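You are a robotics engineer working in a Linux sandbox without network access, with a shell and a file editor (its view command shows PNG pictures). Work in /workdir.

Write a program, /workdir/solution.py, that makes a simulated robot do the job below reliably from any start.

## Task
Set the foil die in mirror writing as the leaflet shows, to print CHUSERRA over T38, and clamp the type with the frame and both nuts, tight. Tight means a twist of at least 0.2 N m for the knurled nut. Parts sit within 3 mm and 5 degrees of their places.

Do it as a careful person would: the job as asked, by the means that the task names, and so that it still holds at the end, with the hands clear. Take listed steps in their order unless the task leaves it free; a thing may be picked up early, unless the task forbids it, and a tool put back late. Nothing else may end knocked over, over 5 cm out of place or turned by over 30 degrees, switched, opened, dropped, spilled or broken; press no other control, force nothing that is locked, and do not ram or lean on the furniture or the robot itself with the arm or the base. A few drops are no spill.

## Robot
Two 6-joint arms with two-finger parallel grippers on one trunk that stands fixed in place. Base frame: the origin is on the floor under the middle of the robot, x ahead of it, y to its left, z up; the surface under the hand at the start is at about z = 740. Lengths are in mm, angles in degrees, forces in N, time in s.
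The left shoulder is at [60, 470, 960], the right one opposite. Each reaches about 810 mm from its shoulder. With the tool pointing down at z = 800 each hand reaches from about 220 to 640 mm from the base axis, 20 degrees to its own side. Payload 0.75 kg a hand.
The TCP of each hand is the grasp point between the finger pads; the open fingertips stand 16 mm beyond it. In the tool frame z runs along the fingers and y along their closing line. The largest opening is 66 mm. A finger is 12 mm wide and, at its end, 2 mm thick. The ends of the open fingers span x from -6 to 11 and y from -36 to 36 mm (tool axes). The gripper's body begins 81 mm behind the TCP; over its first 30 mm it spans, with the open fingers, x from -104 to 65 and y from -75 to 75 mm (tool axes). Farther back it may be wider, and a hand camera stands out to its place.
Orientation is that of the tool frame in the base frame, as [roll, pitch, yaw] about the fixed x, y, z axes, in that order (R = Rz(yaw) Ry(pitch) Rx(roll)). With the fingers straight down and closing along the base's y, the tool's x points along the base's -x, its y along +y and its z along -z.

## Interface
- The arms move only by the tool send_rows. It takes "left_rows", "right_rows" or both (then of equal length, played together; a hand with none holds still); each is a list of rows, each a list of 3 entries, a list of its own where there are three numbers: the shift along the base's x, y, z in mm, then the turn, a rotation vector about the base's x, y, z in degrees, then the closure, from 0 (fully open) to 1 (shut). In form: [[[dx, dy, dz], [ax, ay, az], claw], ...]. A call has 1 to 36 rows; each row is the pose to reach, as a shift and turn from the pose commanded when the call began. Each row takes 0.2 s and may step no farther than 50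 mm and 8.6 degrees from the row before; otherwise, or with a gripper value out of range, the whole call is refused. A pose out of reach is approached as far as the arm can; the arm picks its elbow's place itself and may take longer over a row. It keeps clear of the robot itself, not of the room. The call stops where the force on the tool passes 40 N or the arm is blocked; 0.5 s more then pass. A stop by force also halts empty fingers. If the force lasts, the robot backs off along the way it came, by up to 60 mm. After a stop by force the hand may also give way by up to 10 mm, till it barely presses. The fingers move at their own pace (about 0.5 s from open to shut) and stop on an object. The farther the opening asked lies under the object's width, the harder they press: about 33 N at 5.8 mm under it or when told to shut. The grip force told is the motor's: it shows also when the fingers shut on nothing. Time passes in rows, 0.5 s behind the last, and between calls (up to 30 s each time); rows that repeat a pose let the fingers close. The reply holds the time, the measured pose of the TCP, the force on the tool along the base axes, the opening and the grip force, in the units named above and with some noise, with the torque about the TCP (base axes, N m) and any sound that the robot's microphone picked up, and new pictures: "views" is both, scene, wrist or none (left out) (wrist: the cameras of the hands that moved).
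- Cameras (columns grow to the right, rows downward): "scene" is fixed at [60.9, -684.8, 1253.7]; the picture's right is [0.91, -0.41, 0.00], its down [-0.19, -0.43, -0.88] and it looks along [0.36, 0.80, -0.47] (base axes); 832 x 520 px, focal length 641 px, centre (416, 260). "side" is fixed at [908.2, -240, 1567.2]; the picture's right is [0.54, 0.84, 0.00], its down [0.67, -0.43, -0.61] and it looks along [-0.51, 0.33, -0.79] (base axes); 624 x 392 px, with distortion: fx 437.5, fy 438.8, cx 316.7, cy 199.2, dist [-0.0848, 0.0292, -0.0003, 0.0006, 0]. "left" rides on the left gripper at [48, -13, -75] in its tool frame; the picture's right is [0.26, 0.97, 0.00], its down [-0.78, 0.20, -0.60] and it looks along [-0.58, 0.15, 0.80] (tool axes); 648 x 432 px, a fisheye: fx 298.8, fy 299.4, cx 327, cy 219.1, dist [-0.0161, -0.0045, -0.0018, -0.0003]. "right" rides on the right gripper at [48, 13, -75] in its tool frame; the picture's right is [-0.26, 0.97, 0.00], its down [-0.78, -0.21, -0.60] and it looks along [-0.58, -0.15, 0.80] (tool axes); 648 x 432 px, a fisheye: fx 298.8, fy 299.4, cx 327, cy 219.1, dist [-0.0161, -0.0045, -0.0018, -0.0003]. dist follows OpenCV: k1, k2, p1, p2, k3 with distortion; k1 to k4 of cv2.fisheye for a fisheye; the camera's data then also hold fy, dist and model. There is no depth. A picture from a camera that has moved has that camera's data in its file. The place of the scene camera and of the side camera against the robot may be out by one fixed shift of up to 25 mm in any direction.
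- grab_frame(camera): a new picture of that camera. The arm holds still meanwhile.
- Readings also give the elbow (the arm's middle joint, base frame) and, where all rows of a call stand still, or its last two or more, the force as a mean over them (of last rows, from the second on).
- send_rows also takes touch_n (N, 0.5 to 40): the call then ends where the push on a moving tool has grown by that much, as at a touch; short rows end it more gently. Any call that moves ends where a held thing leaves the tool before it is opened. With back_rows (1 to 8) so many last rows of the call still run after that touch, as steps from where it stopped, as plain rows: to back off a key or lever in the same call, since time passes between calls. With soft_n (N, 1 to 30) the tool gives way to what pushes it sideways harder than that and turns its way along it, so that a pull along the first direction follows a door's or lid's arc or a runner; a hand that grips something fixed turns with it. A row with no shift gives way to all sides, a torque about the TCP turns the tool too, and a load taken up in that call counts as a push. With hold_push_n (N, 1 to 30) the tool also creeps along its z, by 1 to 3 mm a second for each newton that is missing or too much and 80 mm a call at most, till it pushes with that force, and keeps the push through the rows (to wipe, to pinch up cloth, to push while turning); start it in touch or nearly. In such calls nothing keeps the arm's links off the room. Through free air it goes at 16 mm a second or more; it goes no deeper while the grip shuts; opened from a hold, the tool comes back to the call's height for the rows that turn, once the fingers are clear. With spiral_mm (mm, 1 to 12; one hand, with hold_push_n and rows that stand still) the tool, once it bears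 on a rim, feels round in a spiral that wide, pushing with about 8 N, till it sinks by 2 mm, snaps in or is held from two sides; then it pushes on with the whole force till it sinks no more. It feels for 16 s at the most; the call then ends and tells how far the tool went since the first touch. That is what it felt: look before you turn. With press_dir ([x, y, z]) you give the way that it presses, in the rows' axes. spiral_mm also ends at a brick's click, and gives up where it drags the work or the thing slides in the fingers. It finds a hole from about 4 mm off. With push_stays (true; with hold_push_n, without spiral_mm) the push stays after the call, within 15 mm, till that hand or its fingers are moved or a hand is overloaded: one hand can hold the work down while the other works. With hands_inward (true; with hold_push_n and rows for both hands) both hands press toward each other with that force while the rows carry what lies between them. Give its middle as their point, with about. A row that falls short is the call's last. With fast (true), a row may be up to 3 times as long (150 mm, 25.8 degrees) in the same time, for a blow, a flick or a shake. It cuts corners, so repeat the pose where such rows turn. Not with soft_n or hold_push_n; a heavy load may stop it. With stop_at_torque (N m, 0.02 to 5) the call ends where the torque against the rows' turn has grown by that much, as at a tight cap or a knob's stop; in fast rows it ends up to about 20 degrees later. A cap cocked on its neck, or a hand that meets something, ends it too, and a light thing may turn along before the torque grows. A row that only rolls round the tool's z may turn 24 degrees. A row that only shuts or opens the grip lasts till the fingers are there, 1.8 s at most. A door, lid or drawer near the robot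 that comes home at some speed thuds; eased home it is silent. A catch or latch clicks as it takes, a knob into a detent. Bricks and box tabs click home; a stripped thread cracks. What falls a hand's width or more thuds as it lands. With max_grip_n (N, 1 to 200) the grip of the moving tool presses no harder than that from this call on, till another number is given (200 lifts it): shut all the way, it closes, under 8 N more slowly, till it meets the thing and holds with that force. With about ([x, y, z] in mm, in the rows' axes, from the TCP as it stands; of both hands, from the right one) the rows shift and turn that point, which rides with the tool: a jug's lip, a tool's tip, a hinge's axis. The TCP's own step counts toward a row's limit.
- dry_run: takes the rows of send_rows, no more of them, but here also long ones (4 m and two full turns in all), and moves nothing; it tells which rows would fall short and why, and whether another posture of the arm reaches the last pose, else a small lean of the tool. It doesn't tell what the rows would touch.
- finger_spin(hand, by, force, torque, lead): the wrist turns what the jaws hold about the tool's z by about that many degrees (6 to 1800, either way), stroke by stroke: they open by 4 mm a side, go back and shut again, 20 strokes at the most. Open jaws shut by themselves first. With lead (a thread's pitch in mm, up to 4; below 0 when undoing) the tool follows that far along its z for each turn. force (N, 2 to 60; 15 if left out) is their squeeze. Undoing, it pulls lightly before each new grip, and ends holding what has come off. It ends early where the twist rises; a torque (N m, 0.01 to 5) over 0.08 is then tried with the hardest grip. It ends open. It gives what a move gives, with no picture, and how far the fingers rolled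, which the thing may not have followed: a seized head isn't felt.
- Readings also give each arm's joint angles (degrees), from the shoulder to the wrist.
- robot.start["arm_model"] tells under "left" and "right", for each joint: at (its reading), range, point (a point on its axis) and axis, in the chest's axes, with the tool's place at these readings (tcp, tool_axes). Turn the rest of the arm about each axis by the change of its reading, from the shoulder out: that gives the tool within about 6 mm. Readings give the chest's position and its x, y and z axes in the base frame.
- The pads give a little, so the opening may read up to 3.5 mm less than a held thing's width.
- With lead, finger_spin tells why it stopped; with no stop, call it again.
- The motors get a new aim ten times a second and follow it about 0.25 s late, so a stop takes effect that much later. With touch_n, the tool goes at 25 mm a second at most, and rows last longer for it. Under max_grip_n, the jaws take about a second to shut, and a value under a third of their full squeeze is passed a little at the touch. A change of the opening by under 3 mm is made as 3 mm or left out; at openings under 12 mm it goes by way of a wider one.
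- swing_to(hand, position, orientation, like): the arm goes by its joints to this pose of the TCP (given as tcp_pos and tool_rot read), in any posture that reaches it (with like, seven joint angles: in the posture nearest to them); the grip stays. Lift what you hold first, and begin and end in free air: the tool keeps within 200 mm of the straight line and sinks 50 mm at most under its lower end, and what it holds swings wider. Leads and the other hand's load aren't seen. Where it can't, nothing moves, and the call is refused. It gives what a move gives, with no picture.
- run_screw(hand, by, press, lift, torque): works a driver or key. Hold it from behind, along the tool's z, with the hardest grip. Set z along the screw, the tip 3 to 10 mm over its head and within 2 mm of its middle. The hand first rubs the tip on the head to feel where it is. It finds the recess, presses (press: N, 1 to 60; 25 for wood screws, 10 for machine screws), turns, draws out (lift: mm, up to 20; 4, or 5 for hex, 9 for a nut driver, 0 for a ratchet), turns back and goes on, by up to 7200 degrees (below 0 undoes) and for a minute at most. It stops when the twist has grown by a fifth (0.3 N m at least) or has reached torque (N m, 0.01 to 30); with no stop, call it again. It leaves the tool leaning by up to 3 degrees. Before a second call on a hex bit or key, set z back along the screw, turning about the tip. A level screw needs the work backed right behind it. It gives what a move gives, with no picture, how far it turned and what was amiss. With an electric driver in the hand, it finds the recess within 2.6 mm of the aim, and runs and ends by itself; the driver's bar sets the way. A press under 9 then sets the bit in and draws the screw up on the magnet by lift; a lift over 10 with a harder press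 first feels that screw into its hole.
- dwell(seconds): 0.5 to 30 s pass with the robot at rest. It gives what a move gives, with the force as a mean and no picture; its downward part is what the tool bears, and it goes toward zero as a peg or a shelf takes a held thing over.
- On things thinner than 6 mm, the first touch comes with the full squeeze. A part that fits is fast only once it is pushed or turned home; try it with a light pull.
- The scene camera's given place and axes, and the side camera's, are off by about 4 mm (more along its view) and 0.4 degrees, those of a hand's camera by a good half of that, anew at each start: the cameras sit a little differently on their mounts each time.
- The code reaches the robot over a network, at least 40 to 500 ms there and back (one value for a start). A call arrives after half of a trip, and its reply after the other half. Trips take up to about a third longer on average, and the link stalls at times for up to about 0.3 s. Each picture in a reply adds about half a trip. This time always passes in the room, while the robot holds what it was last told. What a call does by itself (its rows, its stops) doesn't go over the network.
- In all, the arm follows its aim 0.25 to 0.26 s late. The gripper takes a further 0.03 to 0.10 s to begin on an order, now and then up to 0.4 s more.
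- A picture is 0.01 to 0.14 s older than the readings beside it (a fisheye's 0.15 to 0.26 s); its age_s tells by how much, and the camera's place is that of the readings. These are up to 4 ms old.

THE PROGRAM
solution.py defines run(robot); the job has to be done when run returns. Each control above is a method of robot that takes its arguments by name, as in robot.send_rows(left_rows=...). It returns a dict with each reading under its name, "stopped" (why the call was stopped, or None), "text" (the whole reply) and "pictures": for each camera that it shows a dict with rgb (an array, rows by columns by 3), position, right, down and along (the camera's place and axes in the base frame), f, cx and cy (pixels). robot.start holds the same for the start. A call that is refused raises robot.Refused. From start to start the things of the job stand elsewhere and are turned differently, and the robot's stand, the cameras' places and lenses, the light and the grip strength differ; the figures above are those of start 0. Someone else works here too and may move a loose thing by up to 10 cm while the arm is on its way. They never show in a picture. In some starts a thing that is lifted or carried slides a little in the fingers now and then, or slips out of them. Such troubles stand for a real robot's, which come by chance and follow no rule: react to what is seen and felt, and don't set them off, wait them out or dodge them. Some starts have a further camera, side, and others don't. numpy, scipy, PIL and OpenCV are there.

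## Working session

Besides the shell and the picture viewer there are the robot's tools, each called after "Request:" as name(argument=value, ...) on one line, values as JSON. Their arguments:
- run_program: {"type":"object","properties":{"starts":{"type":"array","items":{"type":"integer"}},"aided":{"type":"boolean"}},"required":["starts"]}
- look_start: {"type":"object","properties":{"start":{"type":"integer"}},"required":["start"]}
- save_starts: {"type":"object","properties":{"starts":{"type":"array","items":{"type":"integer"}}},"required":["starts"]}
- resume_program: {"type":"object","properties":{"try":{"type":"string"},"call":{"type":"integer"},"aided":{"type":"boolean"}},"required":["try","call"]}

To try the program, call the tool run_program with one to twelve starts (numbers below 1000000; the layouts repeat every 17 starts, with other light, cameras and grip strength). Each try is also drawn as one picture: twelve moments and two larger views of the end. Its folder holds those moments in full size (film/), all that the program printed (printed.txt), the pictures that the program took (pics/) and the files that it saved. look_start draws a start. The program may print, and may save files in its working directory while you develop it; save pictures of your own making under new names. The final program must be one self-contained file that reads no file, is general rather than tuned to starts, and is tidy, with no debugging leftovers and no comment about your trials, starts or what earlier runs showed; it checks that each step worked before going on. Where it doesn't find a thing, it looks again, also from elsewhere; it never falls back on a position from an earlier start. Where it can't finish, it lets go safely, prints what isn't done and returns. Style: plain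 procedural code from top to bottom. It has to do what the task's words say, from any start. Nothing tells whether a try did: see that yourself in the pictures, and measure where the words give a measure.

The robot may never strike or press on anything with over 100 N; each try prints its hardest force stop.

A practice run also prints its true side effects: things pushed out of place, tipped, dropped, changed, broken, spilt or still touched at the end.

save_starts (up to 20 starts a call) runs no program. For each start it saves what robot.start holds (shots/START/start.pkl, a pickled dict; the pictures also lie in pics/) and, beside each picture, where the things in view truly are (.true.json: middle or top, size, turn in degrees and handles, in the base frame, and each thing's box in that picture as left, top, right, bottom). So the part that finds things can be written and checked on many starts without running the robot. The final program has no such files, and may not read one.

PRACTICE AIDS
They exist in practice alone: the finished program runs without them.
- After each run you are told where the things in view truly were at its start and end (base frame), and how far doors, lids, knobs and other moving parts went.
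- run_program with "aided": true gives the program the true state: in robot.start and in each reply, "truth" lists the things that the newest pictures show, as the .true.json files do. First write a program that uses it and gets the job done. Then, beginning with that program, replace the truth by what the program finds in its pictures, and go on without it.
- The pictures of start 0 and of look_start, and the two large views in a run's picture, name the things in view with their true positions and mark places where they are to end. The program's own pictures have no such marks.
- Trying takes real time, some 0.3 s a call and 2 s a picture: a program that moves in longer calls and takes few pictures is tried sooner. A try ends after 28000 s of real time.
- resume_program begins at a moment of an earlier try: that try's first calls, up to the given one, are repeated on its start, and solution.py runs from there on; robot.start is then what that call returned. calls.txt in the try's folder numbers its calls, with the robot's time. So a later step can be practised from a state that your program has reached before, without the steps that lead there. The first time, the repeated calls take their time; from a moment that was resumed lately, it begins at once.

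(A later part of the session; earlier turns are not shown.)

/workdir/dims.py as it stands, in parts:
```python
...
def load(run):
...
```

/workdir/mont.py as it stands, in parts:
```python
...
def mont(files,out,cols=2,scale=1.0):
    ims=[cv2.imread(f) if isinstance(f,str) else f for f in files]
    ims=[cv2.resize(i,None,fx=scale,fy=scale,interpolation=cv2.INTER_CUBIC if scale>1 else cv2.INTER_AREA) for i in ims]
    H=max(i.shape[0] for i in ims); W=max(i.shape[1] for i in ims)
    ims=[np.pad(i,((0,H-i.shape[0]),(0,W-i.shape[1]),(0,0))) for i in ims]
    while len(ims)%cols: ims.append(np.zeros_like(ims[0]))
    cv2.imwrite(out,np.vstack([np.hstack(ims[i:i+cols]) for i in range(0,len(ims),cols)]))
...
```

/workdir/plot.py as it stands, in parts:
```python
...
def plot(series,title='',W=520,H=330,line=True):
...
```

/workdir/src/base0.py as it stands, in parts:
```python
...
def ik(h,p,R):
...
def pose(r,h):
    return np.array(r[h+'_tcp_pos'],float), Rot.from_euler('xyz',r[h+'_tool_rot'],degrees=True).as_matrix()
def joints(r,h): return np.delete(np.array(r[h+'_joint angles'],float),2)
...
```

```bash
cd /workdir; ls; cat src/base0.py; cat src/vis0.py
```

```text
armfit.py
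cams13.pkl
cams13_1.0.pkl
cams13_2.2.pkl
dims.py
exp
mont.py
pics
plot.py
runs
shots
solution.py
src
start0
t.py
v
import numpy as np, pickle, time, cv2
from scipy.spatial.transform import Rotation as Rot
np.set_printoptions(suppress=True,linewidth=200,precision=2)
SIDE={'left':1.0,'right':-1.0}
UP=np.hypot(300,59.55); BEND=np.degrees(np.arctan2(59.55,300)); FORE=300.0; HAND=199.75
def rot(axis,deg):
    return cv2.Rodrigues(np.radians(deg)*np.asarray(axis,float))[0]
def rvec(R): return np.degrees(cv2.Rodrigues(R)[0].ravel())
X,Y,Z=np.eye(3)
TOOL0=np.array([[0,0,1.],[0,1,0],[-1,0,0]])
def fk(h,q):
    s=SIDE[h]
    R=rot(Z,-s*q[0]); p=np.array([60,470*s,960.])
    R=R@rot(Y,q[1]); p=p+R@[59.55,0,300]
    R=R@rot(Y,q[2]-90); p=p+R@[FORE,0,0]
    R=R@rot(X,-s*q[3])@rot(Y,q[4])@rot(X,-s*q[5])
    return p+R@[HAND,0,0], R@TOOL0
def ik(h,p,R):
    s=SIDE[h]
    w=p-HAND*R[:,2]-[60,470*s,960.]
    az=np.degrees(np.arctan2(w[1],w[0])); r=np.hypot(w[0],w[1]); d=np.linalg.norm(w)
    if d>=UP+FORE: return None
    a=np.degrees(np.arccos((UP**2+d*d-FORE**2)/(2*UP*d))); b=np.degrees(np.arccos((UP**2+FORE**2-d*d)/(2*UP*FORE)))
    q1=90-np.degrees(np.arctan2(w[2],r))-a-BEND; q2=180-b+BEND
    M=(rot(Z,az)@rot(Y,q1+q2-90)).T@R@TOOL0.T
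    q4=np.degrees(np.arccos(np.clip(M[0,0],-1,1)))
    q3=np.degrees(np.arctan2(M[1,0],-M[2,0])); q5=np.degrees(np.arctan2(M[0,1],M[0,2]))
    return np.array([-s*az,q1,q2,-s*q3,q4,-s*q5])
def pose(r,h):
    return np.array(r[h+'_tcp_pos'],float), Rot.from_euler('xyz',r[h+'_tool_rot'],degrees=True).as_matrix()
def joints(r,h): return np.delete(np.array(r[h+'_joint angles'],float),2)
def down(yaw,tilt=0):
    return rot(Z,yaw)@np.diag([-1.,1,-1])@rot(Y,tilt)
class Cam:
    def __init__(s,p):
        s.R=np.array([p['right'],p['down'],p['along']],float).T
        u,_,v=np.linalg.svd(s.R); s.R=u@v
        s.t=np.array(p['position'],float); s.f=np.array([p['f'],p.get('fy',p['f'])]); s.c=np.array([p['cx'],p['cy']]); s.k=p.get('dist'); s.model=p.get('model'); s.rgb=p['rgb']
    def pix(s,P):
        if s.model=='fisheye':
            r=np.hypot(P[...,0],P[...,1])+1e-9; t=np.arctan2(r,P[...,2]); t2=t*t; k=s.k
            return P[...,:2]*(t*(1+t2*(k[0]+t2*(k[1]+t2*(k[2]+t2*k[3]))))/r)[...,None]*s.f+s.c
        xy=P[...,:2]/np.maximum(P[...,2:],1e-3)
        if s.model=='radial':
            r2=(xy**2).sum(-1,keepdims=True); xy=xy*(1+r2*(s.k[0]+r2*s.k[1]))
        return xy*s.f+s.c
    def proj(s,P): return s.pix((np.asarray(P,float)-s.t)@s.R)
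    def ray(s,uv):
        xy=(np.asarray(uv,float)-s.c)/s.f
        if s.model=='fisheye':
            d=np.linalg.norm(xy,axis=-1,keepdims=True)+1e-9; t=d.copy(); k=s.k
            for _ in range(6): t2=t*t; t=d/(1+t2*(k[0]+t2*(k[1]+t2*(k[2]+t2*k[3]))))
            return np.concatenate([xy/d*np.sin(t),np.cos(t)],-1)
        v=np.concatenate([xy,np.ones_like(xy[...,:1])],-1); return v/np.linalg.norm(v,axis=-1,keepdims=True)
    def onplane(s,uv,z):
        d=s.ray(uv)@s.R.T
        return s.t+d*((z-s.t[2])/d[...,2])[...,None]
def boxedges(c,size,yaw):
    R=rot(Z,yaw); E=[]
    V=np.array([[i,j,k] for i in(-1,1) for j in(-1,1) for k in(-1,1)])
    for a in range(8):
        for b in range(a):
            if np.abs(V[a]-V[b]).sum()==2: E.append([c+R@(V[a]*size/2),c+R@(V[b]*size/2)])
    return np.array(E)
def draw(im,cam,E,col=(0,255,0),sc=1):
    for a,b in E:
        P=a+np.linspace(0,1,max(2,int(np.linalg.norm(b-a)/5)))[:,None]*(b-a)
        if ((P-cam.t)@cam.R[:,2]).min()<5: P=P[(P-cam.t)@cam.R[:,2]>5]
        if len(P)>1: cv2.polylines(im,[np.round(((cam.proj(P)+.5)*sc-.5)*16).astype(np.int32)],False,col,1,cv2.LINE_AA,4)
MOUNT={'left':np.array([[.2560,-.7757,-.5769],[.9667,.2054,.1528],[0,-.5968,.8024]])}
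MOUNT['right']=MOUNT['left']*np.array([[-1,1,1],[1,-1,-1],[-1,1,1]])
for h in MOUNT:
    u,_,v=np.linalg.svd(MOUNT[h]); MOUNT[h]=u@v
EYE={'left':np.array([47.6,-12.7,-75.]),'right':np.array([47.6,12.7,-75.])}
def dense(P,n=8,closed=True):
    P=np.asarray(P,float); Q=np.roll(P,-1,0)
    if not closed: P,Q=P[:-1],Q[:-1]
    return (P[:,None]+(Q-P)[:,None]*(np.arange(n)/n)[:,None]).reshape(-1,P.shape[1])
FINGER=[[(6,0.2,16.4),(6,2.5,16.4),(-3.4,0.2,16.4),(-3.4,2.5,16.4),(17,5.5,-37),(17,26,-37),(-22,5.5,-37),(-22,26,-37)],
        [(17,5.5,-37),(17,26,-37),(23.6,6.2,-44),(23.6,28,-44),(26,6.8,-51),(26,30,-51),(22,7.4,-58),(22,30,-58),(-28,7,-56),(-28,28,-56),(-22,5.5,-37),(-22,26,-37)],
        [(17,7.5,-58),(17,31,-58),(17,9,-80),(17,31,-80),(-21,7.5,-58),(-21,31,-58),(-21,9,-80),(-21,31,-80)]]
def finger_mask(cam,h,w,eye,grow=4):
    m=np.zeros(cam.rgb.shape[:2],np.uint8)
    for s in (-1,1):
        for part in FINGER:
            P=(np.array(part,float)+[0,w/2,0])*[1,s,1]
            P=(P-eye)@MOUNT[h]; Pn=P/np.linalg.norm(P,axis=1,keepdims=True); a=Pn.mean(0); a/=np.linalg.norm(a)
            e1=np.cross(a,Y); e1/=np.linalg.norm(e1); e2=np.cross(a,e1)
            g=np.c_[P@e1,P@e2]/(P@a)[:,None]
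            idx=cv2.convexHull(g.astype(np.float32),returnPoints=False).ravel()
            cv2.fillPoly(m,[np.round(cam.pix(dense(P[idx]))).astype(np.int32)],1)
    yy,xx=np.indices(m.shape); m[np.hypot(xx-cam.c[0],yy-cam.c[1])>316]=1
    return cv2.dilate(m,cv2.getStructuringElement(cv2.MORPH_ELLIPSE,(2*grow+1,)*2))>0
def rect(x0,x1,y0,y1,z): 
    P=np.array([[x0,y0,z],[x1,y0,z],[x1,y1,z],[x0,y1,z]],float); return np.stack([P,np.roll(P,-1,0)],1)
def prism(x0,x1,y0,y1,z0,z1):
    a,b=rect(x0,x1,y0,y1,z0),rect(x0,x1,y0,y1,z1)
    return np.concatenate([a,b,np.stack([a[:,0],b[:,0]],1)])
def circle(x,y,z,r,n=16):
    a=np.arange(n)*2*np.pi/n; r=r/np.cos(np.pi/n)**.67; P=np.c_[x+r*np.cos(a),y+r*np.sin(a),np.full(n,z)]; return np.stack([P,np.roll(P,-1,0)],1)
def hidden(eye,P,boxes):
    d=P-eye; L=np.linalg.norm(d,axis=1); d=d/L[:,None]; d=np.where(np.abs(d)<1e-9,1e-9,d)
    a=(boxes[None,:,0]+.03-eye)/d[:,None]; b=(boxes[None,:,1]-.03-eye)/d[:,None]
    t0=np.minimum(a,b).max(2); t1=np.maximum(a,b).min(2)
    return ((t0<t1)&(t1>0)&(t0<L[:,None]-.02)).any(1)
def search(img,uv,n,r,sig=None):
    k=np.arange(-r-1,r+1.01,.5); t=np.stack([-n[:,1],n[:,0]],1); prof=0
    for o in (-1.5,0,1.5):
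        Q=(uv+o*t)[:,None]+n[:,None]*k[:,None]
        prof=prof+cv2.remap(img,Q[...,0].astype(np.float32),Q[...,1].astype(np.float32),cv2.INTER_LINEAR,borderMode=cv2.BORDER_REPLICATE)/3
    g=np.linalg.norm(prof[:,2:]-prof[:,:-2],axis=2); k=k[1:-1]
    pk=(g[:,1:-1]>=g[:,:-2])&(g[:,1:-1]>g[:,2:])
    sc=pk*np.minimum(g[:,1:-1],20+.1*g[:,1:-1])*np.exp(-.5*(k[1:-1]/(.7*r))**2)
    i=sc.argmax(1)+1; j=np.arange(len(i)); a,b,c=g[j,i-1],g[j,i],g[j,i+1]
    off=k[i]+.25*(a-c)/np.minimum(a-2*b+c,-1e-6)
    return np.where(sc.max(1)>0,off,0), np.where(sc.max(1)>0,b,0)
```

```bash
cd /workdir; cat exp/common.py; cat exp/e2.py; cat dims.py | head -150; cat mont.py plot.py
```

```text
LOG=[]
class S: cmd={}; c={'left':0,'right':0}; off={'left':np.array([0.47,-0.68,1.28,0.5,-2.48,2.39]),'right':np.array([1.39,0.27,-0.38,-3.5,-0.07,0.57])}
def q_now(h):
    q=ik(h,*pose(S.r,h)); j=joints(S.r,h)
    return j if q is None else (q+j)/2
def here(h):
    p,R=pose(S.r,h); q=joints(S.r,h); p0,R0=fk(h,q); p1,R1=fk(h,q+S.off[h])
    return p+p1-p0,R1@R0.T@R
def send(robot,h,Q,**kw):
    p0,R0=fk(h,S.cmd[h])
    rows=[[list(p-p0),list(rvec(R@R0.T)),S.c[h]] for p,R in (fk(h,q) for q in Q)]
    S.r=robot.send_rows(**{h+'_rows':rows},**kw)
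    S.cmd[h]=np.array(Q[-1])
    LOG.append(('go',h,np.array(Q),S.r))
    if S.r['stopped']:
        print('STOP',S.r['stopped']); S.cmd[h]=q_now(h)-lag(h,q_now(h),np.zeros(6))
def lag(h,q,s):
    p,R=fk(h,q); w=p-HAND*R[:,2]; tau=0.0175*np.hypot(w[0]-60,w[1]-470*SIDE[h])
    return np.array([0,0.03+.178*tau,.25,0,.05,0])-s*np.array([.17,.53+.068*tau,.35,.11,.24,.2])
def ramp(h,q0,q1,step):
    n=1
    while True:
        P=[fk(h,q0+(q1-q0)*i/n) for i in range(n+1)]
        if all(np.linalg.norm(b[0]-a[0])<=step and np.linalg.norm(rvec(b[1]@a[1].T))<8.3 for a,b in zip(P,P[1:])): break
        n+=1
    return [q0+(q1-q0)*(i+1)/n for i in range(n)]
def aim(h,qt,fine=False):
    q=q_now(h); e=qt-q; s=np.sign(e); c=S.cmd[h]
    a=qt-lag(h,qt,s*(.7 if fine else 1)) 
    if fine: a[1]=qt[1]-lag(h,qt,s*.9)[1]; a=s*np.maximum(s*a,s*(c+e))
    return np.where(np.abs(e)>[.06,.12,.15,.12,.12,.25],a,c)
def go(robot,h,p,R,step=30,tol=None,tries=6,**kw):
    p=np.array(p,float); qt=ik(h,p,R)
    if qt is None or qt[1]>69 or abs(qt[5])>172: print('skip',h,p); return False
    qt=qt-S.off[h]; Q=ramp(h,S.cmd[h],aim(h,qt),step)
    for i in range(0,len(Q),35): send(robot,h,Q[i:i+35]+[Q[i:i+35][-1]],**kw)
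    errs=[np.linalg.norm(here(h)[0]-p)]
    while tol and errs[-1]>tol and len(errs)<=tries:
        send(robot,h,ramp(h,S.cmd[h],aim(h,qt,True),step)); errs.append(np.linalg.norm(here(h)[0]-p))
    if tol: print('go',np.round(errs,1),here(h)[0]-p,rvec(here(h)[1]@R.T))
    return True
def grip(robot,h,c,**kw):
    S.c[h]=c; send(robot,h,[S.cmd[h]]*2,**kw); print('grip',c,S.r[h+'_grip_width'],S.r[h+'_finger_force'])
def pic(robot,cam):
    r=robot.grab_frame(camera=cam)
    LOG.append(('pic',cam,S.r,r))
def begin(robot):
    S.r=robot.start; LOG.append(('start',None,None,S.r))
    for h in SIDE:
        p=np.array([330,SIDE[h]*280,960.])
        S.r=robot.swing_to(hand=h,position=list(p),orientation=[180,0,180]); S.cmd[h]=ik(h,p,down(0))
def truth(name,r=None):
    for e in LOG[::-1]:
        T=[t for t in e[3].get('truth',[]) if t['name']==name]
        if T: return T
def run(robot):
    try: main(robot)
    finally: pickle.dump(LOG,open('log.pkl','wb'))
def main(robot):
    begin(robot); h='right'
    go(robot,h,[400,-100,860],down(0)); q0=S.cmd[h].copy(); amp=np.array([1,1,1,1,1,1])
    for u in list(np.arange(1,31)*.05)+list(1.5-np.arange(1,31)*.05): send(robot,h,[q0+amp*u])
    rng=np.random.default_rng(0)
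    for k in range(8):
        p=np.array([400,-100,830])+rng.uniform(-40,40,3)*[1,1,0]; R=down(rng.uniform(-60,100))
        go(robot,h,p+[0,0,25],R); go(robot,h,p,R,tol=.5,step=12)
    # grasp C
    c=np.array([317.4,-50.2,0]); R=down(-73+180)
    go(robot,h,c+[0,0,830],R,tol=2); pic(robot,h); grip(robot,h,.5)
    go(robot,h,c+[0,0,778],R,tol=1,step=12); pic(robot,h)
    grip(robot,h,1-14/66); pic(robot,h); grip(robot,h,1); pic(robot,h)
    go(robot,h,c+[0,0,830],R,tol=2); pic(robot,h)
    print(truth('letter c type'),here(h))
    # over the holder: holder at 388.1,20.6 yaw -90.3
    RH=rot(Z,-90.3); tH=np.array([388.1,20.6,748])
    t=tH+RH@[51,18,0]; R=down(-90.3+180)
    go(robot,h,t+[0,0,80],R); pic(robot,h)
    go(robot,h,t+[0,0,56],R,tol=.7,step=10); pic(robot,h)
    go(robot,h,t+[0,0,42],R,step=4); print(here(h)[0]-t,S.r[h+'_force']); pic(robot,h); pic(robot,'scene')
    print(truth('letter c type'))
    grip(robot,h,1-21/66); go(robot,h,t+[0,0,90],R); pic(robot,h)
    print(truth('letter c type'),truth('type holder'))
exec(open('src/base0.py').read()); exec(open('src/vis0.py').read())
from scipy.optimize import least_squares
from scipy.spatial import cKDTree
import mont,sys
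W={'c':14,'h':16,'u':15,'s':12,'e':13,'r':14,'a':15,'t':14,'three':12,'eight':13,'six':13,'b':14,'o':15}
D0=dict(hl=92.5,hw=40,hh=16,ax=59,a0=5.7,a1=30.3,bx=20.5,b0=-30.3,b1=-5.7,pd=6,sx=75,sr=4,fl=90,fw=30,fax=59.5,fa0=9.5,fa1=26.5,fbx=21,fb0=-26.5,fb1=-9.5,fsx=75,fr=4.5,sh=8,fh=6,gh=26.5,fd=12,dw=0)
def model(name,D):
    if name=='type board': return prism(-320,320,-118,118,0,8),np.array([[[-320,-118,0],[320,118,8]]],float)
    if name=='type holder':
        l,w,h=D['hl'],D['hw'],D['hh']; z=h-D['pd']
        E=np.concatenate([prism(-l,l,-w,w,0,h),prism(-D['ax'],D['ax'],D['a0'],D['a1'],z,h),prism(-D['bx'],D['bx'],D['b0'],D['b1'],z,h),circle(D['sx'],0,40,D['sr'],8),circle(-D['sx'],0,40,D['sr'],8)])
        B=[[[-l,-w,0],[l,w,z]],[[-l,D['a1'],0],[l,w,h]],[[-l,-w,0],[l,D['b0'],h]],[[-l,D['b1'],0],[l,D['a0'],h]]]
        for s in (-1,1):
            B+=[np.sort([[s*D['ax'],-w,0],[s*l,w,h]],0),np.sort([[s*D['bx'],-w,0],[s*l,D['a0'],h]],0),[[s*D['sx']-3.5,-3.5,0],[s*D['sx']+3.5,3.5,39.9]]]
        return E,np.array(B,float)
    if name=='clamp frame':
        l,w,h=D['fl'],D['fw'],8
        E=np.concatenate([prism(-l,l,-w,w,0,h),prism(-D['fax'],D['fax'],D['fa0'],D['fa1'],0,h),prism(-D['fbx'],D['fbx'],D['fb0'],D['fb1'],0,h),circle(D['fsx'],0,8,D['fr'],8),circle(-D['fsx'],0,8,D['fr'],8)])
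        B=[[[-l,D['fa1'],0],[l,w,h]],[[-l,-w,0],[l,D['fb0'],h]],[[-l,D['fb1'],0],[l,D['fa0'],h]]]
        for s in (-1,1): B+=[np.sort([[s*D['fax'],-w,0],[s*l,w,h]],0),np.sort([[s*D['fbx'],-w,0],[s*l,D['fa0'],h]],0)]
        return E,np.array(B,float)
    if name=='knurled nut': return circle(0,0,10,13,12),np.array([[[-9,-9,0],[9,9,10]]],float)
    w=W[name.split()[1]]/2+D['dw']; s,f,g,d=D['sh'],D['fh'],D['gh'],D['fd']
    E=[prism(-w,w,-d,d,0,f)[[0,1,2,3,4,6,8,9,10,11]],prism(-w,w,-s,s,f,g)[[0,2,4,5,6,7,8,9,10,11]]]+[[[[a*w,b*s,f],[a*w,b*d,f]]] for a in(-1,1) for b in(-1,1)]
    return np.concatenate(E),np.array([[[-w,-d,0],[w,d,f]],[[-w,-s,0],[w,s,28]]],float)
def load(run):
    L=pickle.load(open(f'runs/{run}/log.pkl','rb')); O={}; V=[]
    for e in L:
        for t in e[3].get('truth',[]):
            if t['name'] not in('shoe brush','sample sandal') and ('type' in t['name'] or t['name'] in('clamp frame','knurled nut')): O.setdefault((t['name'],tuple(t['centre'])),t)
    for e in L:
        if e[0]=='pic' and e[1] in SIDE:
            c=Cam(e[3]['pictures'][e[1]]); c.h=e[1]; c.r=e[2]; c.w=e[2][e[1]+'_grip_width']; c.mask=finger_mask(c,c.h,c.w,EYE[c.h],12); c.R0=c.R.copy(); c.t0=c.t.copy()
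            c.img=cv2.GaussianBlur(c.rgb.astype(np.float32),(0,0),.6); V.append(c)
    O=[dict(name=t['name'],v=np.array([t['centre'][0],t['centre'][1],t['yaw']]),v0=np.array([t['centre'][0],t['centre'][1],t['yaw']]),z=t['foot_top_z'][0]) for t in O.values() if t['tilt']==0]
    return O,V
def measure(c,O,D,r,names=None):
    out=[]; M=[model(o['name'],D) for o in O]; allp=[]
    for k,o in enumerate(O):
        E=M[k][0]; R=rot(Z,o['v'][2]); t=np.r_[o['v'][:2],o['z']]
        if names and o['name'] not in names: continue
        if o['name']!='type board' and np.linalg.norm(t-c.t)>330: continue
        n=np.maximum(1,np.linalg.norm(E[:,1]-E[:,0],axis=1)//(5 if o['name']=='type board' else 2.5)).astype(int)
        ei=np.repeat(np.arange(len(E)),n); u=np.concatenate([(np.arange(m)+1)/(m+1) for m in n])
        P=(E[ei,0]+(E[ei,1]-E[ei,0])*u[:,None])@R.T+t; T=(E[ei,1]-E[ei,0])@R.T; T/=np.linalg.norm(T,axis=1,keepdims=True)
        uv=c.proj(P); ok=(uv>6).all(1)&(uv<[641,425]).all(1)&(np.linalg.norm(P-c.t,axis=1)<450)
        ok[ok]=~c.mask[uv[ok,1].astype(int),uv[ok,0].astype(int)]
        for j,o2 in enumerate(O):
            R2=rot(Z,o2['v'][2]); t2=np.r_[o2['v'][:2],o2['z']]
            if ok.any(): ok[ok]=~hidden((c.t-t2)@R2,(P[ok]-t2)@R2,M[j][1])
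        if not ok.any(): continue
        d=c.proj(P[ok]+T[ok]*.1)-uv[ok]; d/=np.linalg.norm(d,axis=1,keepdims=True); nn=np.c_[-d[:,1],d[:,0]]; uv=uv[ok]; ei=ei[ok]; u=u[ok]
        dd=uv[:,None]-uv[None]; near=(np.abs((dd*nn[:,None]).sum(2))<3)&(np.abs((dd*d[:,None]).sum(2))<5)&(np.abs(d@d.T)>.9)&(ei[:,None]!=ei[None])
        good=~near.any(1) if r<3 else np.ones(len(uv),bool)
        off,st=search(c.img,uv,nn,r); good&=st>4
        if good.any(): out.append((k,ei[good],u[good],(uv+nn*off[:,None])[good],nn[good],np.clip(st[good]/12,0,1)))
    return out
def points(O,D,m,M=None):
    k,ei,u=m[:3]; o=O[k]; E=(M[k] if M else model(o['name'],D)[0])
    return (E[ei,0]+(E[ei,1]-E[ei,0])*u[:,None])@rot(Z,o['v'][2]).T+np.r_[o['v'][:2],o['z']]
def fitcam(c,O,D,radii,names=None):
    for r in radii:
        ms=measure(c,O,D,r,names)
        if not ms: return 0,0
        P=np.concatenate([points(O,D,m) for m in ms]); q,n,w=[np.concatenate([m[i] for m in ms]) for i in(3,4,5)]
        R,t=c.R.copy(),c.t.copy()
        def f(x):
            c.R=rot(x[:3],1)@R; c.t=t+x[3:]
            return np.r_[((c.proj(P)-q)*n).sum(1)*w,rvec(c.R@c.R0.T)/3*r/4,(c.t-c.t0)/8*r/4]
        s=least_squares(f,np.zeros(6),loss='cauchy',f_scale=max(.4,r/5),max_nfev=8); f(s.x)
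    return len(P),np.median(np.abs(s.fun))
def overlay(c,O,D,sc=2):
    im=cv2.resize(c.rgb[...,::-1],None,fx=sc,fy=sc,interpolation=cv2.INTER_CUBIC)
    for m in measure(c,O,D,3):
        for p in c.proj(points(O,D,m)): cv2.circle(im,tuple(np.round(((p+.5)*sc-.5)*8).astype(int)),6,(0,255,0),-1,cv2.LINE_AA,3)
    cs,_=cv2.findContours(cv2.resize(c.mask.astype(np.uint8),None,fx=sc,fy=sc),cv2.RETR_LIST,cv2.CHAIN_APPROX_NONE); cv2.drawContours(im,cs,-1,(0,0,255))
    return im
def top(c,o,z,l,w,sc=6):
    xx,yy=np.meshgrid(np.arange(-l*sc,l*sc+1)/sc,-np.arange(-w*sc,w*sc+1)/sc)
    P=np.dstack([xx,yy,xx*0+z])@rot(Z,o['v'][2]).T+np.r_[o['v'][:2],o['z']]
    uv=c.proj(P).astype(np.float32); return cv2.remap(c.rgb[...,::-1],uv[...,0],uv[...,1],cv2.INTER_CUBIC)
def ba(O,V,D,r,keys):
    ms=[measure(c,O,D,r) for c in V]; nk=len(keys); no=len(O)
    rows=[]; N=nk+3*no+6*len(V); H=np.zeros((N,N)); g=np.zeros(N); al=[]
    M0=[model(o['name'],D)[0] for o in O]; MK=[[model(o['name'],{**D,k:D[k]+.01})[0] for o in O] for k in keys]
    for ci,c in enumerate(V):
        for m in ms[ci]:
            k,_,_,q,n,w=m; P=points(O,D,m,M0); f=lambda P:((c.proj(P)-q)*n).sum(1); e=f(P)
            G=np.stack([(f(P+a*.01)-e)/.01 for a in np.eye(3)],1); o=O[k]
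            J=np.c_[np.stack([((points(O,D,m,Mk)-P)*G).sum(1)/.01 for Mk in MK],1),G[:,:2],np.radians(np.cross(P-np.r_[o['v'][:2],0],G)[:,2]),-np.radians(np.cross(P-c.t,G)),-G]
            idx=np.r_[np.arange(nk),nk+3*k+np.arange(3),nk+3*no+6*ci+np.arange(6)]; ww=w**2/(1+(e/.5)**2)/.25
            H[np.ix_(idx,idx)]+=J.T@(J*ww[:,None]); g[idx]+=J.T@(ww*e); al.append(e)
        i=nk+3*no+6*ci+np.arange(6); p=np.array([1/9]*3+[1/64]*3); H[i,i]+=p; g[i]+=p*np.r_[rvec(c.R@c.R0.T),c.t-c.t0]
    for k,o in enumerate(O):
        i=nk+3*k+np.arange(3); H[i,i]+=100; g[i]+=100*(o['v']-o['v0'])
    H[np.arange(nk),np.arange(nk)]+=10
    x=-np.linalg.solve(H,g)
    for i,k in enumerate(keys): D[k]+=x[i]
    for k,o in enumerate(O): o['v']=o['v']+x[nk+3*k:nk+3*k+3]
    for ci,c in enumerate(V): y=x[nk+3*no+6*ci:][:6]; c.R=rot(y[:3],1)@c.R; c.t=c.t+y[3:]
    return np.median(np.abs(np.concatenate(al)))
import cv2, numpy as np, sys
def mont(files,out,cols=2,scale=1.0):
    ims=[cv2.imread(f) if isinstance(f,str) else f for f in files]
    ims=[cv2.resize(i,None,fx=scale,fy=scale,interpolation=cv2.INTER_CUBIC if scale>1 else cv2.INTER_AREA) for i in ims]
    H=max(i.shape[0] for i in ims); W=max(i.shape[1] for i in ims)
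    ims=[np.pad(i,((0,H-i.shape[0]),(0,W-i.shape[1]),(0,0))) for i in ims]
    while len(ims)%cols: ims.append(np.zeros_like(ims[0]))
    cv2.imwrite(out,np.vstack([np.hstack(ims[i:i+cols]) for i in range(0,len(ims),cols)]))
if __name__=='__main__':
    mont(sys.argv[4:],sys.argv[1],int(sys.argv[2]),float(sys.argv[3]))
import cv2, numpy as np
COL=[(200,0,0),(0,0,220),(0,150,0),(200,0,200),(0,150,200),(150,150,0),(0,0,0),(120,120,120)]
def plot(series,title='',W=520,H=330,line=True):
    im=np.full((H,W,3),255,np.uint8)
    xs=np.concatenate([np.asarray(s[0],float) for s in series]); ys=np.concatenate([np.asarray(s[1],float) for s in series])
    x0,x1,y0,y1=np.nanmin(xs),np.nanmax(xs),np.nanmin(ys),np.nanmax(ys)
    dx=(x1-x0) or 1; dy=(y1-y0) or 1
    f=lambda x,y:(int(50+(x-x0)/dx*(W-60)),int(H-25-(y-y0)/dy*(H-50)))
    def ticks(a,b):
        st=10**np.floor(np.log10((b-a or 1)/3)); st*=[k for k in (1,2,5,10) if (b-a)/(st*k)<8][0]
        return np.arange(np.ceil(a/st),np.floor(b/st)+1)*st
    for t in ticks(x0,x1): cv2.line(im,f(t,y0),f(t,y1),(225,)*3); cv2.putText(im,'%g'%round(t,6),(f(t,y0)[0]-10,H-8),0,0.4,(0,0,0))
    for t in ticks(y0,y1): cv2.line(im,f(x0,t),f(x1,t),(225,)*3); cv2.putText(im,'%g'%round(t,6),(3,f(x0,t)[1]+4),0,0.4,(0,0,0))
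    for k,s in enumerate(series):
        P=[f(x,y) for x,y in zip(s[0],s[1]) if np.isfinite(y)]
        for i,p in enumerate(P):
            cv2.circle(im,p,2,COL[k%8],-1)
            if i and line: cv2.line(im,P[i-1],p,COL[k%8],1,cv2.LINE_AA)
    cv2.putText(im,title,(55,16),0,0.5,(0,0,0))
    return im
```

View /workdir/start0/pics/000_scene.png

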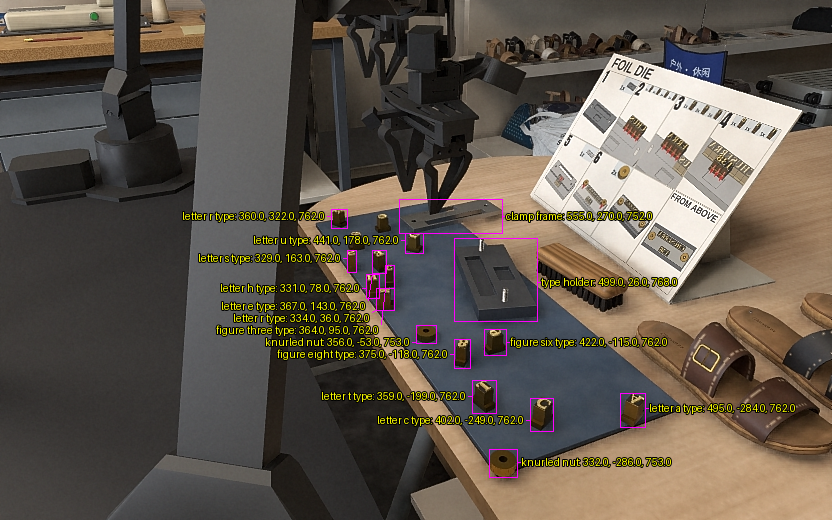

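```bash
cd /workdir; ls runs runs/005_start13 runs/005_start13/pics; cat runs/005_start13/printed.txt | head -60; ls shots/1 shots/1/pics
```

```text
runs:
002_start2
003_start0
004_start0
004_start13
004_start8
005_start13

runs/005_start13:
calls.txt
film
film.png
log.pkl
pics
printed.txt
solution.py

runs/005_start13/pics:
000_left.json
000_left.png
000_right.json
000_right.png
000_scene.json
000_scene.png
000_side.json
000_side.png
149_right.json
149_right.png
152_right.json
152_right.png
154_right.json
154_right.png
157_right.json
157_right.png
159_right.json
159_right.png
161_right.json
161_right.png
163_right.json
163_right.png
166_right.json
166_right.png
167_scene.json
167_scene.png
170_right.json
170_right.png
go [1.6 2.  1.2 1.8 1.5 0.6 0.3] [-0.2  -0.09 -0.24] [-0.16  0.04 -0.24]
go [2.1 1.3 1.6 2.6 1.  2.3 3.3] [2.28 0.36 2.32] [ 0.17 -0.37  0.1 ]
go [1.5 1.7 1.3 0.8 0.8 1.2 3.2] [0.06 0.92 3.07] [-0.08 -0.13 -0.08]
go [1.5 0.9 0.9 1.5 2.6 1.9 1.2] [-0.73 -0.33  0.85] [-0.02 -0.06  0.07]
go [1.6 0.7 0.7 0.8 1.  0.4] [ 0.09 -0.1   0.38] [ 0.07 -0.22  0.06]
go [0.5 0.4] [ 0.29  0.04 -0.3 ] [-0.06 -0.12  0.03]
go [0.6 2.5 1.2 1.8 2.8 1.  0.8] [-0.76 -0.3  -0.08] [-0.03  0.05 -0.15]
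go [1.4 1.7 2.  0.9 2.5 2.3 0.6] [ 0.38 -0.13  0.38] [ 0.05 -0.12 -0.21]
go [1.1] [-0.69  0.41 -0.76] [ 0.2   0.05 -0.12]
grip 0.5 32.9 0.0
go [0.9] [-0.27 -0.02 -0.83] [ 0.29 -0.07  0.23]
grip 0.7878787878787878 15.4 12.0
grip 1 15.1 33.1
go [1.9] [ 1.75 -0.16 -0.81] [-0.06 -0.13 -0.14]
[{'name': 'letter c type', 'centre': [320.0, -50.0, 815.0], 'size': [14.0, 24.0, 28.0], 'yaw': -73.0, 'tilt': 0, 'foot_top_z': [801.0, 829.0]}] (array([319.15, -50.36, 829.19]), array([[ 0.29, -0.96,  0.  ],
       [-0.96, -0.29, -0.  ],
       [ 0.  , -0.  , -1.  ]]))
go [0.5] [ 0.2  -0.41  0.15] [ 0.21 -0.24 -0.13]
[-0.68 -0.23 42.09] [-14.0, -15.3, 3.1]
[{'name': 'letter c type', 'centre': [406.0, -30.0, 776.0], 'size': [14.0, 24.0, 28.0], 'yaw': -91.0, 'tilt': 0, 'foot_top_z': [761.0, 790.0]}]
grip 0.6818181818181819 21.1 0.0
[{'name': 'letter c type', 'centre': [406.0, -30.0, 775.0], 'size': [14.0, 24.0, 28.0], 'yaw': -90.0, 'tilt': 0, 'foot_top_z': [761.0, 789.0]}] [{'name': 'type holder', 'centre': [388.0, 21.0, 768.0], 'size': [185.0, 80.0, 40.0], 'yaw': -90.0, 'tilt': 0, 'foot_top_z': [748.0, 788.0]}]
shots/1:
pics
start.pkl

shots/1/pics:
000_left.json
000_left.png
000_left.true.json
000_right.json
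000_right.png
000_right.true.json
000_scene.json
000_scene.png
000_scene.true.json
000_side.json
000_side.png
000_side.true.json
```

```bash
cd /workdir; cat > t.py <<'E'
exec(open('src/base0.py').read())
import plot,mont
L=pickle.load(open('runs/005_start13/log.pkl','rb'))
G=[e for e in L if e[0]=='go']
print(len(G))
h='right'
def qn(r):
    q=ik(h,*pose(r,h)); j=joints(r,h); return q,j
G2=G[:61]
C=np.array([e[2][-1] for e in G2]); Q=np.array([qn(e[3])[0] for e in G2]); J=np.array([qn(e[3])[1] for e in G2])
ims=[plot.plot([(np.arange(61),C[:,i]-C[0,i]),(np.arange(61),Q[:,i]-C[0,i]),(np.arange(61),J[:,i]-C[0,i])],f'joint {i}') for i in range(6)]
mont.mont(ims,'v/a.png',3)
print([round(e[3]['clock'],1) for e in G2[:10]])
E
python3 t.py
```

```text
130
[6.4, 7.6, 8.8, 10.0, 11.1, 12.3, 13.5, 14.6, 15.9, 17.1]
```

View /workdir/v/a.png

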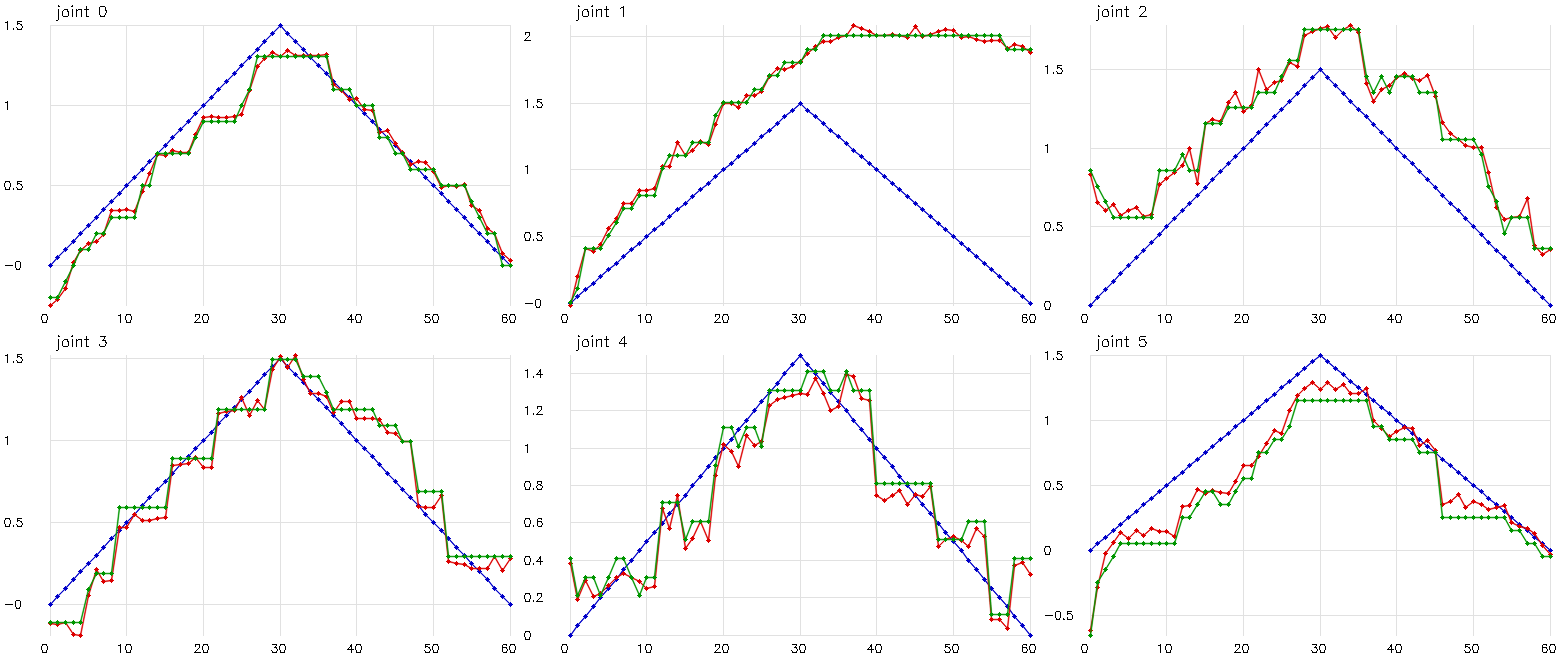

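```bash
cd /workdir; cat > t.py <<'E'
import json,glob,sys
for s in [13]:
    T={}
    for f in glob.glob(f'shots/{s}/pics/*.true.json'):
        d=json.load(open(f))
        if isinstance(d,dict): d=d.get('things',d)
        for t in d: T[(t['name'],tuple(t['centre']))]=t
    for k,t in sorted(T.items()): print({a:b for a,b in t.items() if a!='box'})
E
python3 t.py; python3 mont.py v/a.png 3 1 runs/005_start13/pics/1{49,52,57,59,63,66}_right.png
```

```text
{'name': 'clamp frame', 'centre': [452.0, 337.0, 752.0], 'size': [180.0, 60.0, 8.0], 'yaw': 93.0, 'tilt': 0, 'foot_top_z': [748.0, 756.0]}
{'name': 'figure eight type', 'centre': [468.0, -298.0, 762.0], 'size': [13.0, 24.0, 28.0], 'yaw': -70.0, 'tilt': 0, 'foot_top_z': [748.0, 776.0]}
{'name': 'figure three type', 'centre': [496.0, 78.0, 762.0], 'size': [12.0, 24.0, 28.0], 'yaw': -9.0, 'tilt': 0, 'foot_top_z': [748.0, 776.0]}
{'name': 'knurled nut', 'centre': [315.0, -196.0, 753.0], 'size': [26.0, 26.0, 10.0], 'yaw': -35.0, 'tilt': 0, 'foot_top_z': [748.0, 758.0]}
{'name': 'knurled nut', 'centre': [491.0, -40.0, 753.0], 'size': [26.0, 26.0, 10.0], 'yaw': -136.0, 'tilt': 0, 'foot_top_z': [748.0, 758.0]}
{'name': 'letter a type', 'centre': [455.0, -224.0, 762.0], 'size': [15.0, 24.0, 28.0], 'yaw': 35.0, 'tilt': 0, 'foot_top_z': [748.0, 776.0]}
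{'name': 'letter c type', 'centre': [318.0, -50.0, 762.0], 'size': [14.0, 24.0, 28.0], 'yaw': -73.0, 'tilt': 0, 'foot_top_z': [748.0, 776.0]}
{'name': 'letter e type', 'centre': [444.0, 214.0, 762.0], 'size': [13.0, 24.0, 28.0], 'yaw': 135.0, 'tilt': 0, 'foot_top_z': [748.0, 776.0]}
{'name': 'letter h type', 'centre': [505.0, 35.0, 762.0], 'size': [16.0, 24.0, 28.0], 'yaw': 100.0, 'tilt': 0, 'foot_top_z': [748.0, 776.0]}
{'name': 'letter o type', 'centre': [374.0, 260.0, 762.0], 'size': [15.0, 24.0, 28.0], 'yaw': -90.0, 'tilt': 0, 'foot_top_z': [748.0, 776.0]}
{'name': 'letter r type', 'centre': [312.0, -98.0, 762.0], 'size': [14.0, 24.0, 28.0], 'yaw': 97.0, 'tilt': 0, 'foot_top_z': [748.0, 776.0]}
{'name': 'letter r type', 'centre': [496.0, 115.0, 762.0], 'size': [14.0, 24.0, 28.0], 'yaw': 91.0, 'tilt': 0, 'foot_top_z': [748.0, 776.0]}
{'name': 'letter s type', 'centre': [269.0, 195.0, 754.0], 'size': [12.0, 24.0, 28.0], 'yaw': 4.0, 'tilt': 0, 'foot_top_z': [740.0, 768.0]}
{'name': 'letter t type', 'centre': [333.0, -151.0, 762.0], 'size': [14.0, 24.0, 28.0], 'yaw': -146.0, 'tilt': 0, 'foot_top_z': [748.0, 776.0]}
{'name': 'letter u type', 'centre': [259.0, 29.0, 747.0], 'size': [15.0, 24.0, 28.0], 'yaw': -178.0, 'tilt': 90, 'foot_top_z': [740.0, 755.0]}
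{'name': 'type holder', 'centre': [388.0, 21.0, 768.0], 'size': [185.0, 80.0, 40.0], 'yaw': -90.0, 'tilt': 0, 'foot_top_z': [748.0, 788.0]}
```

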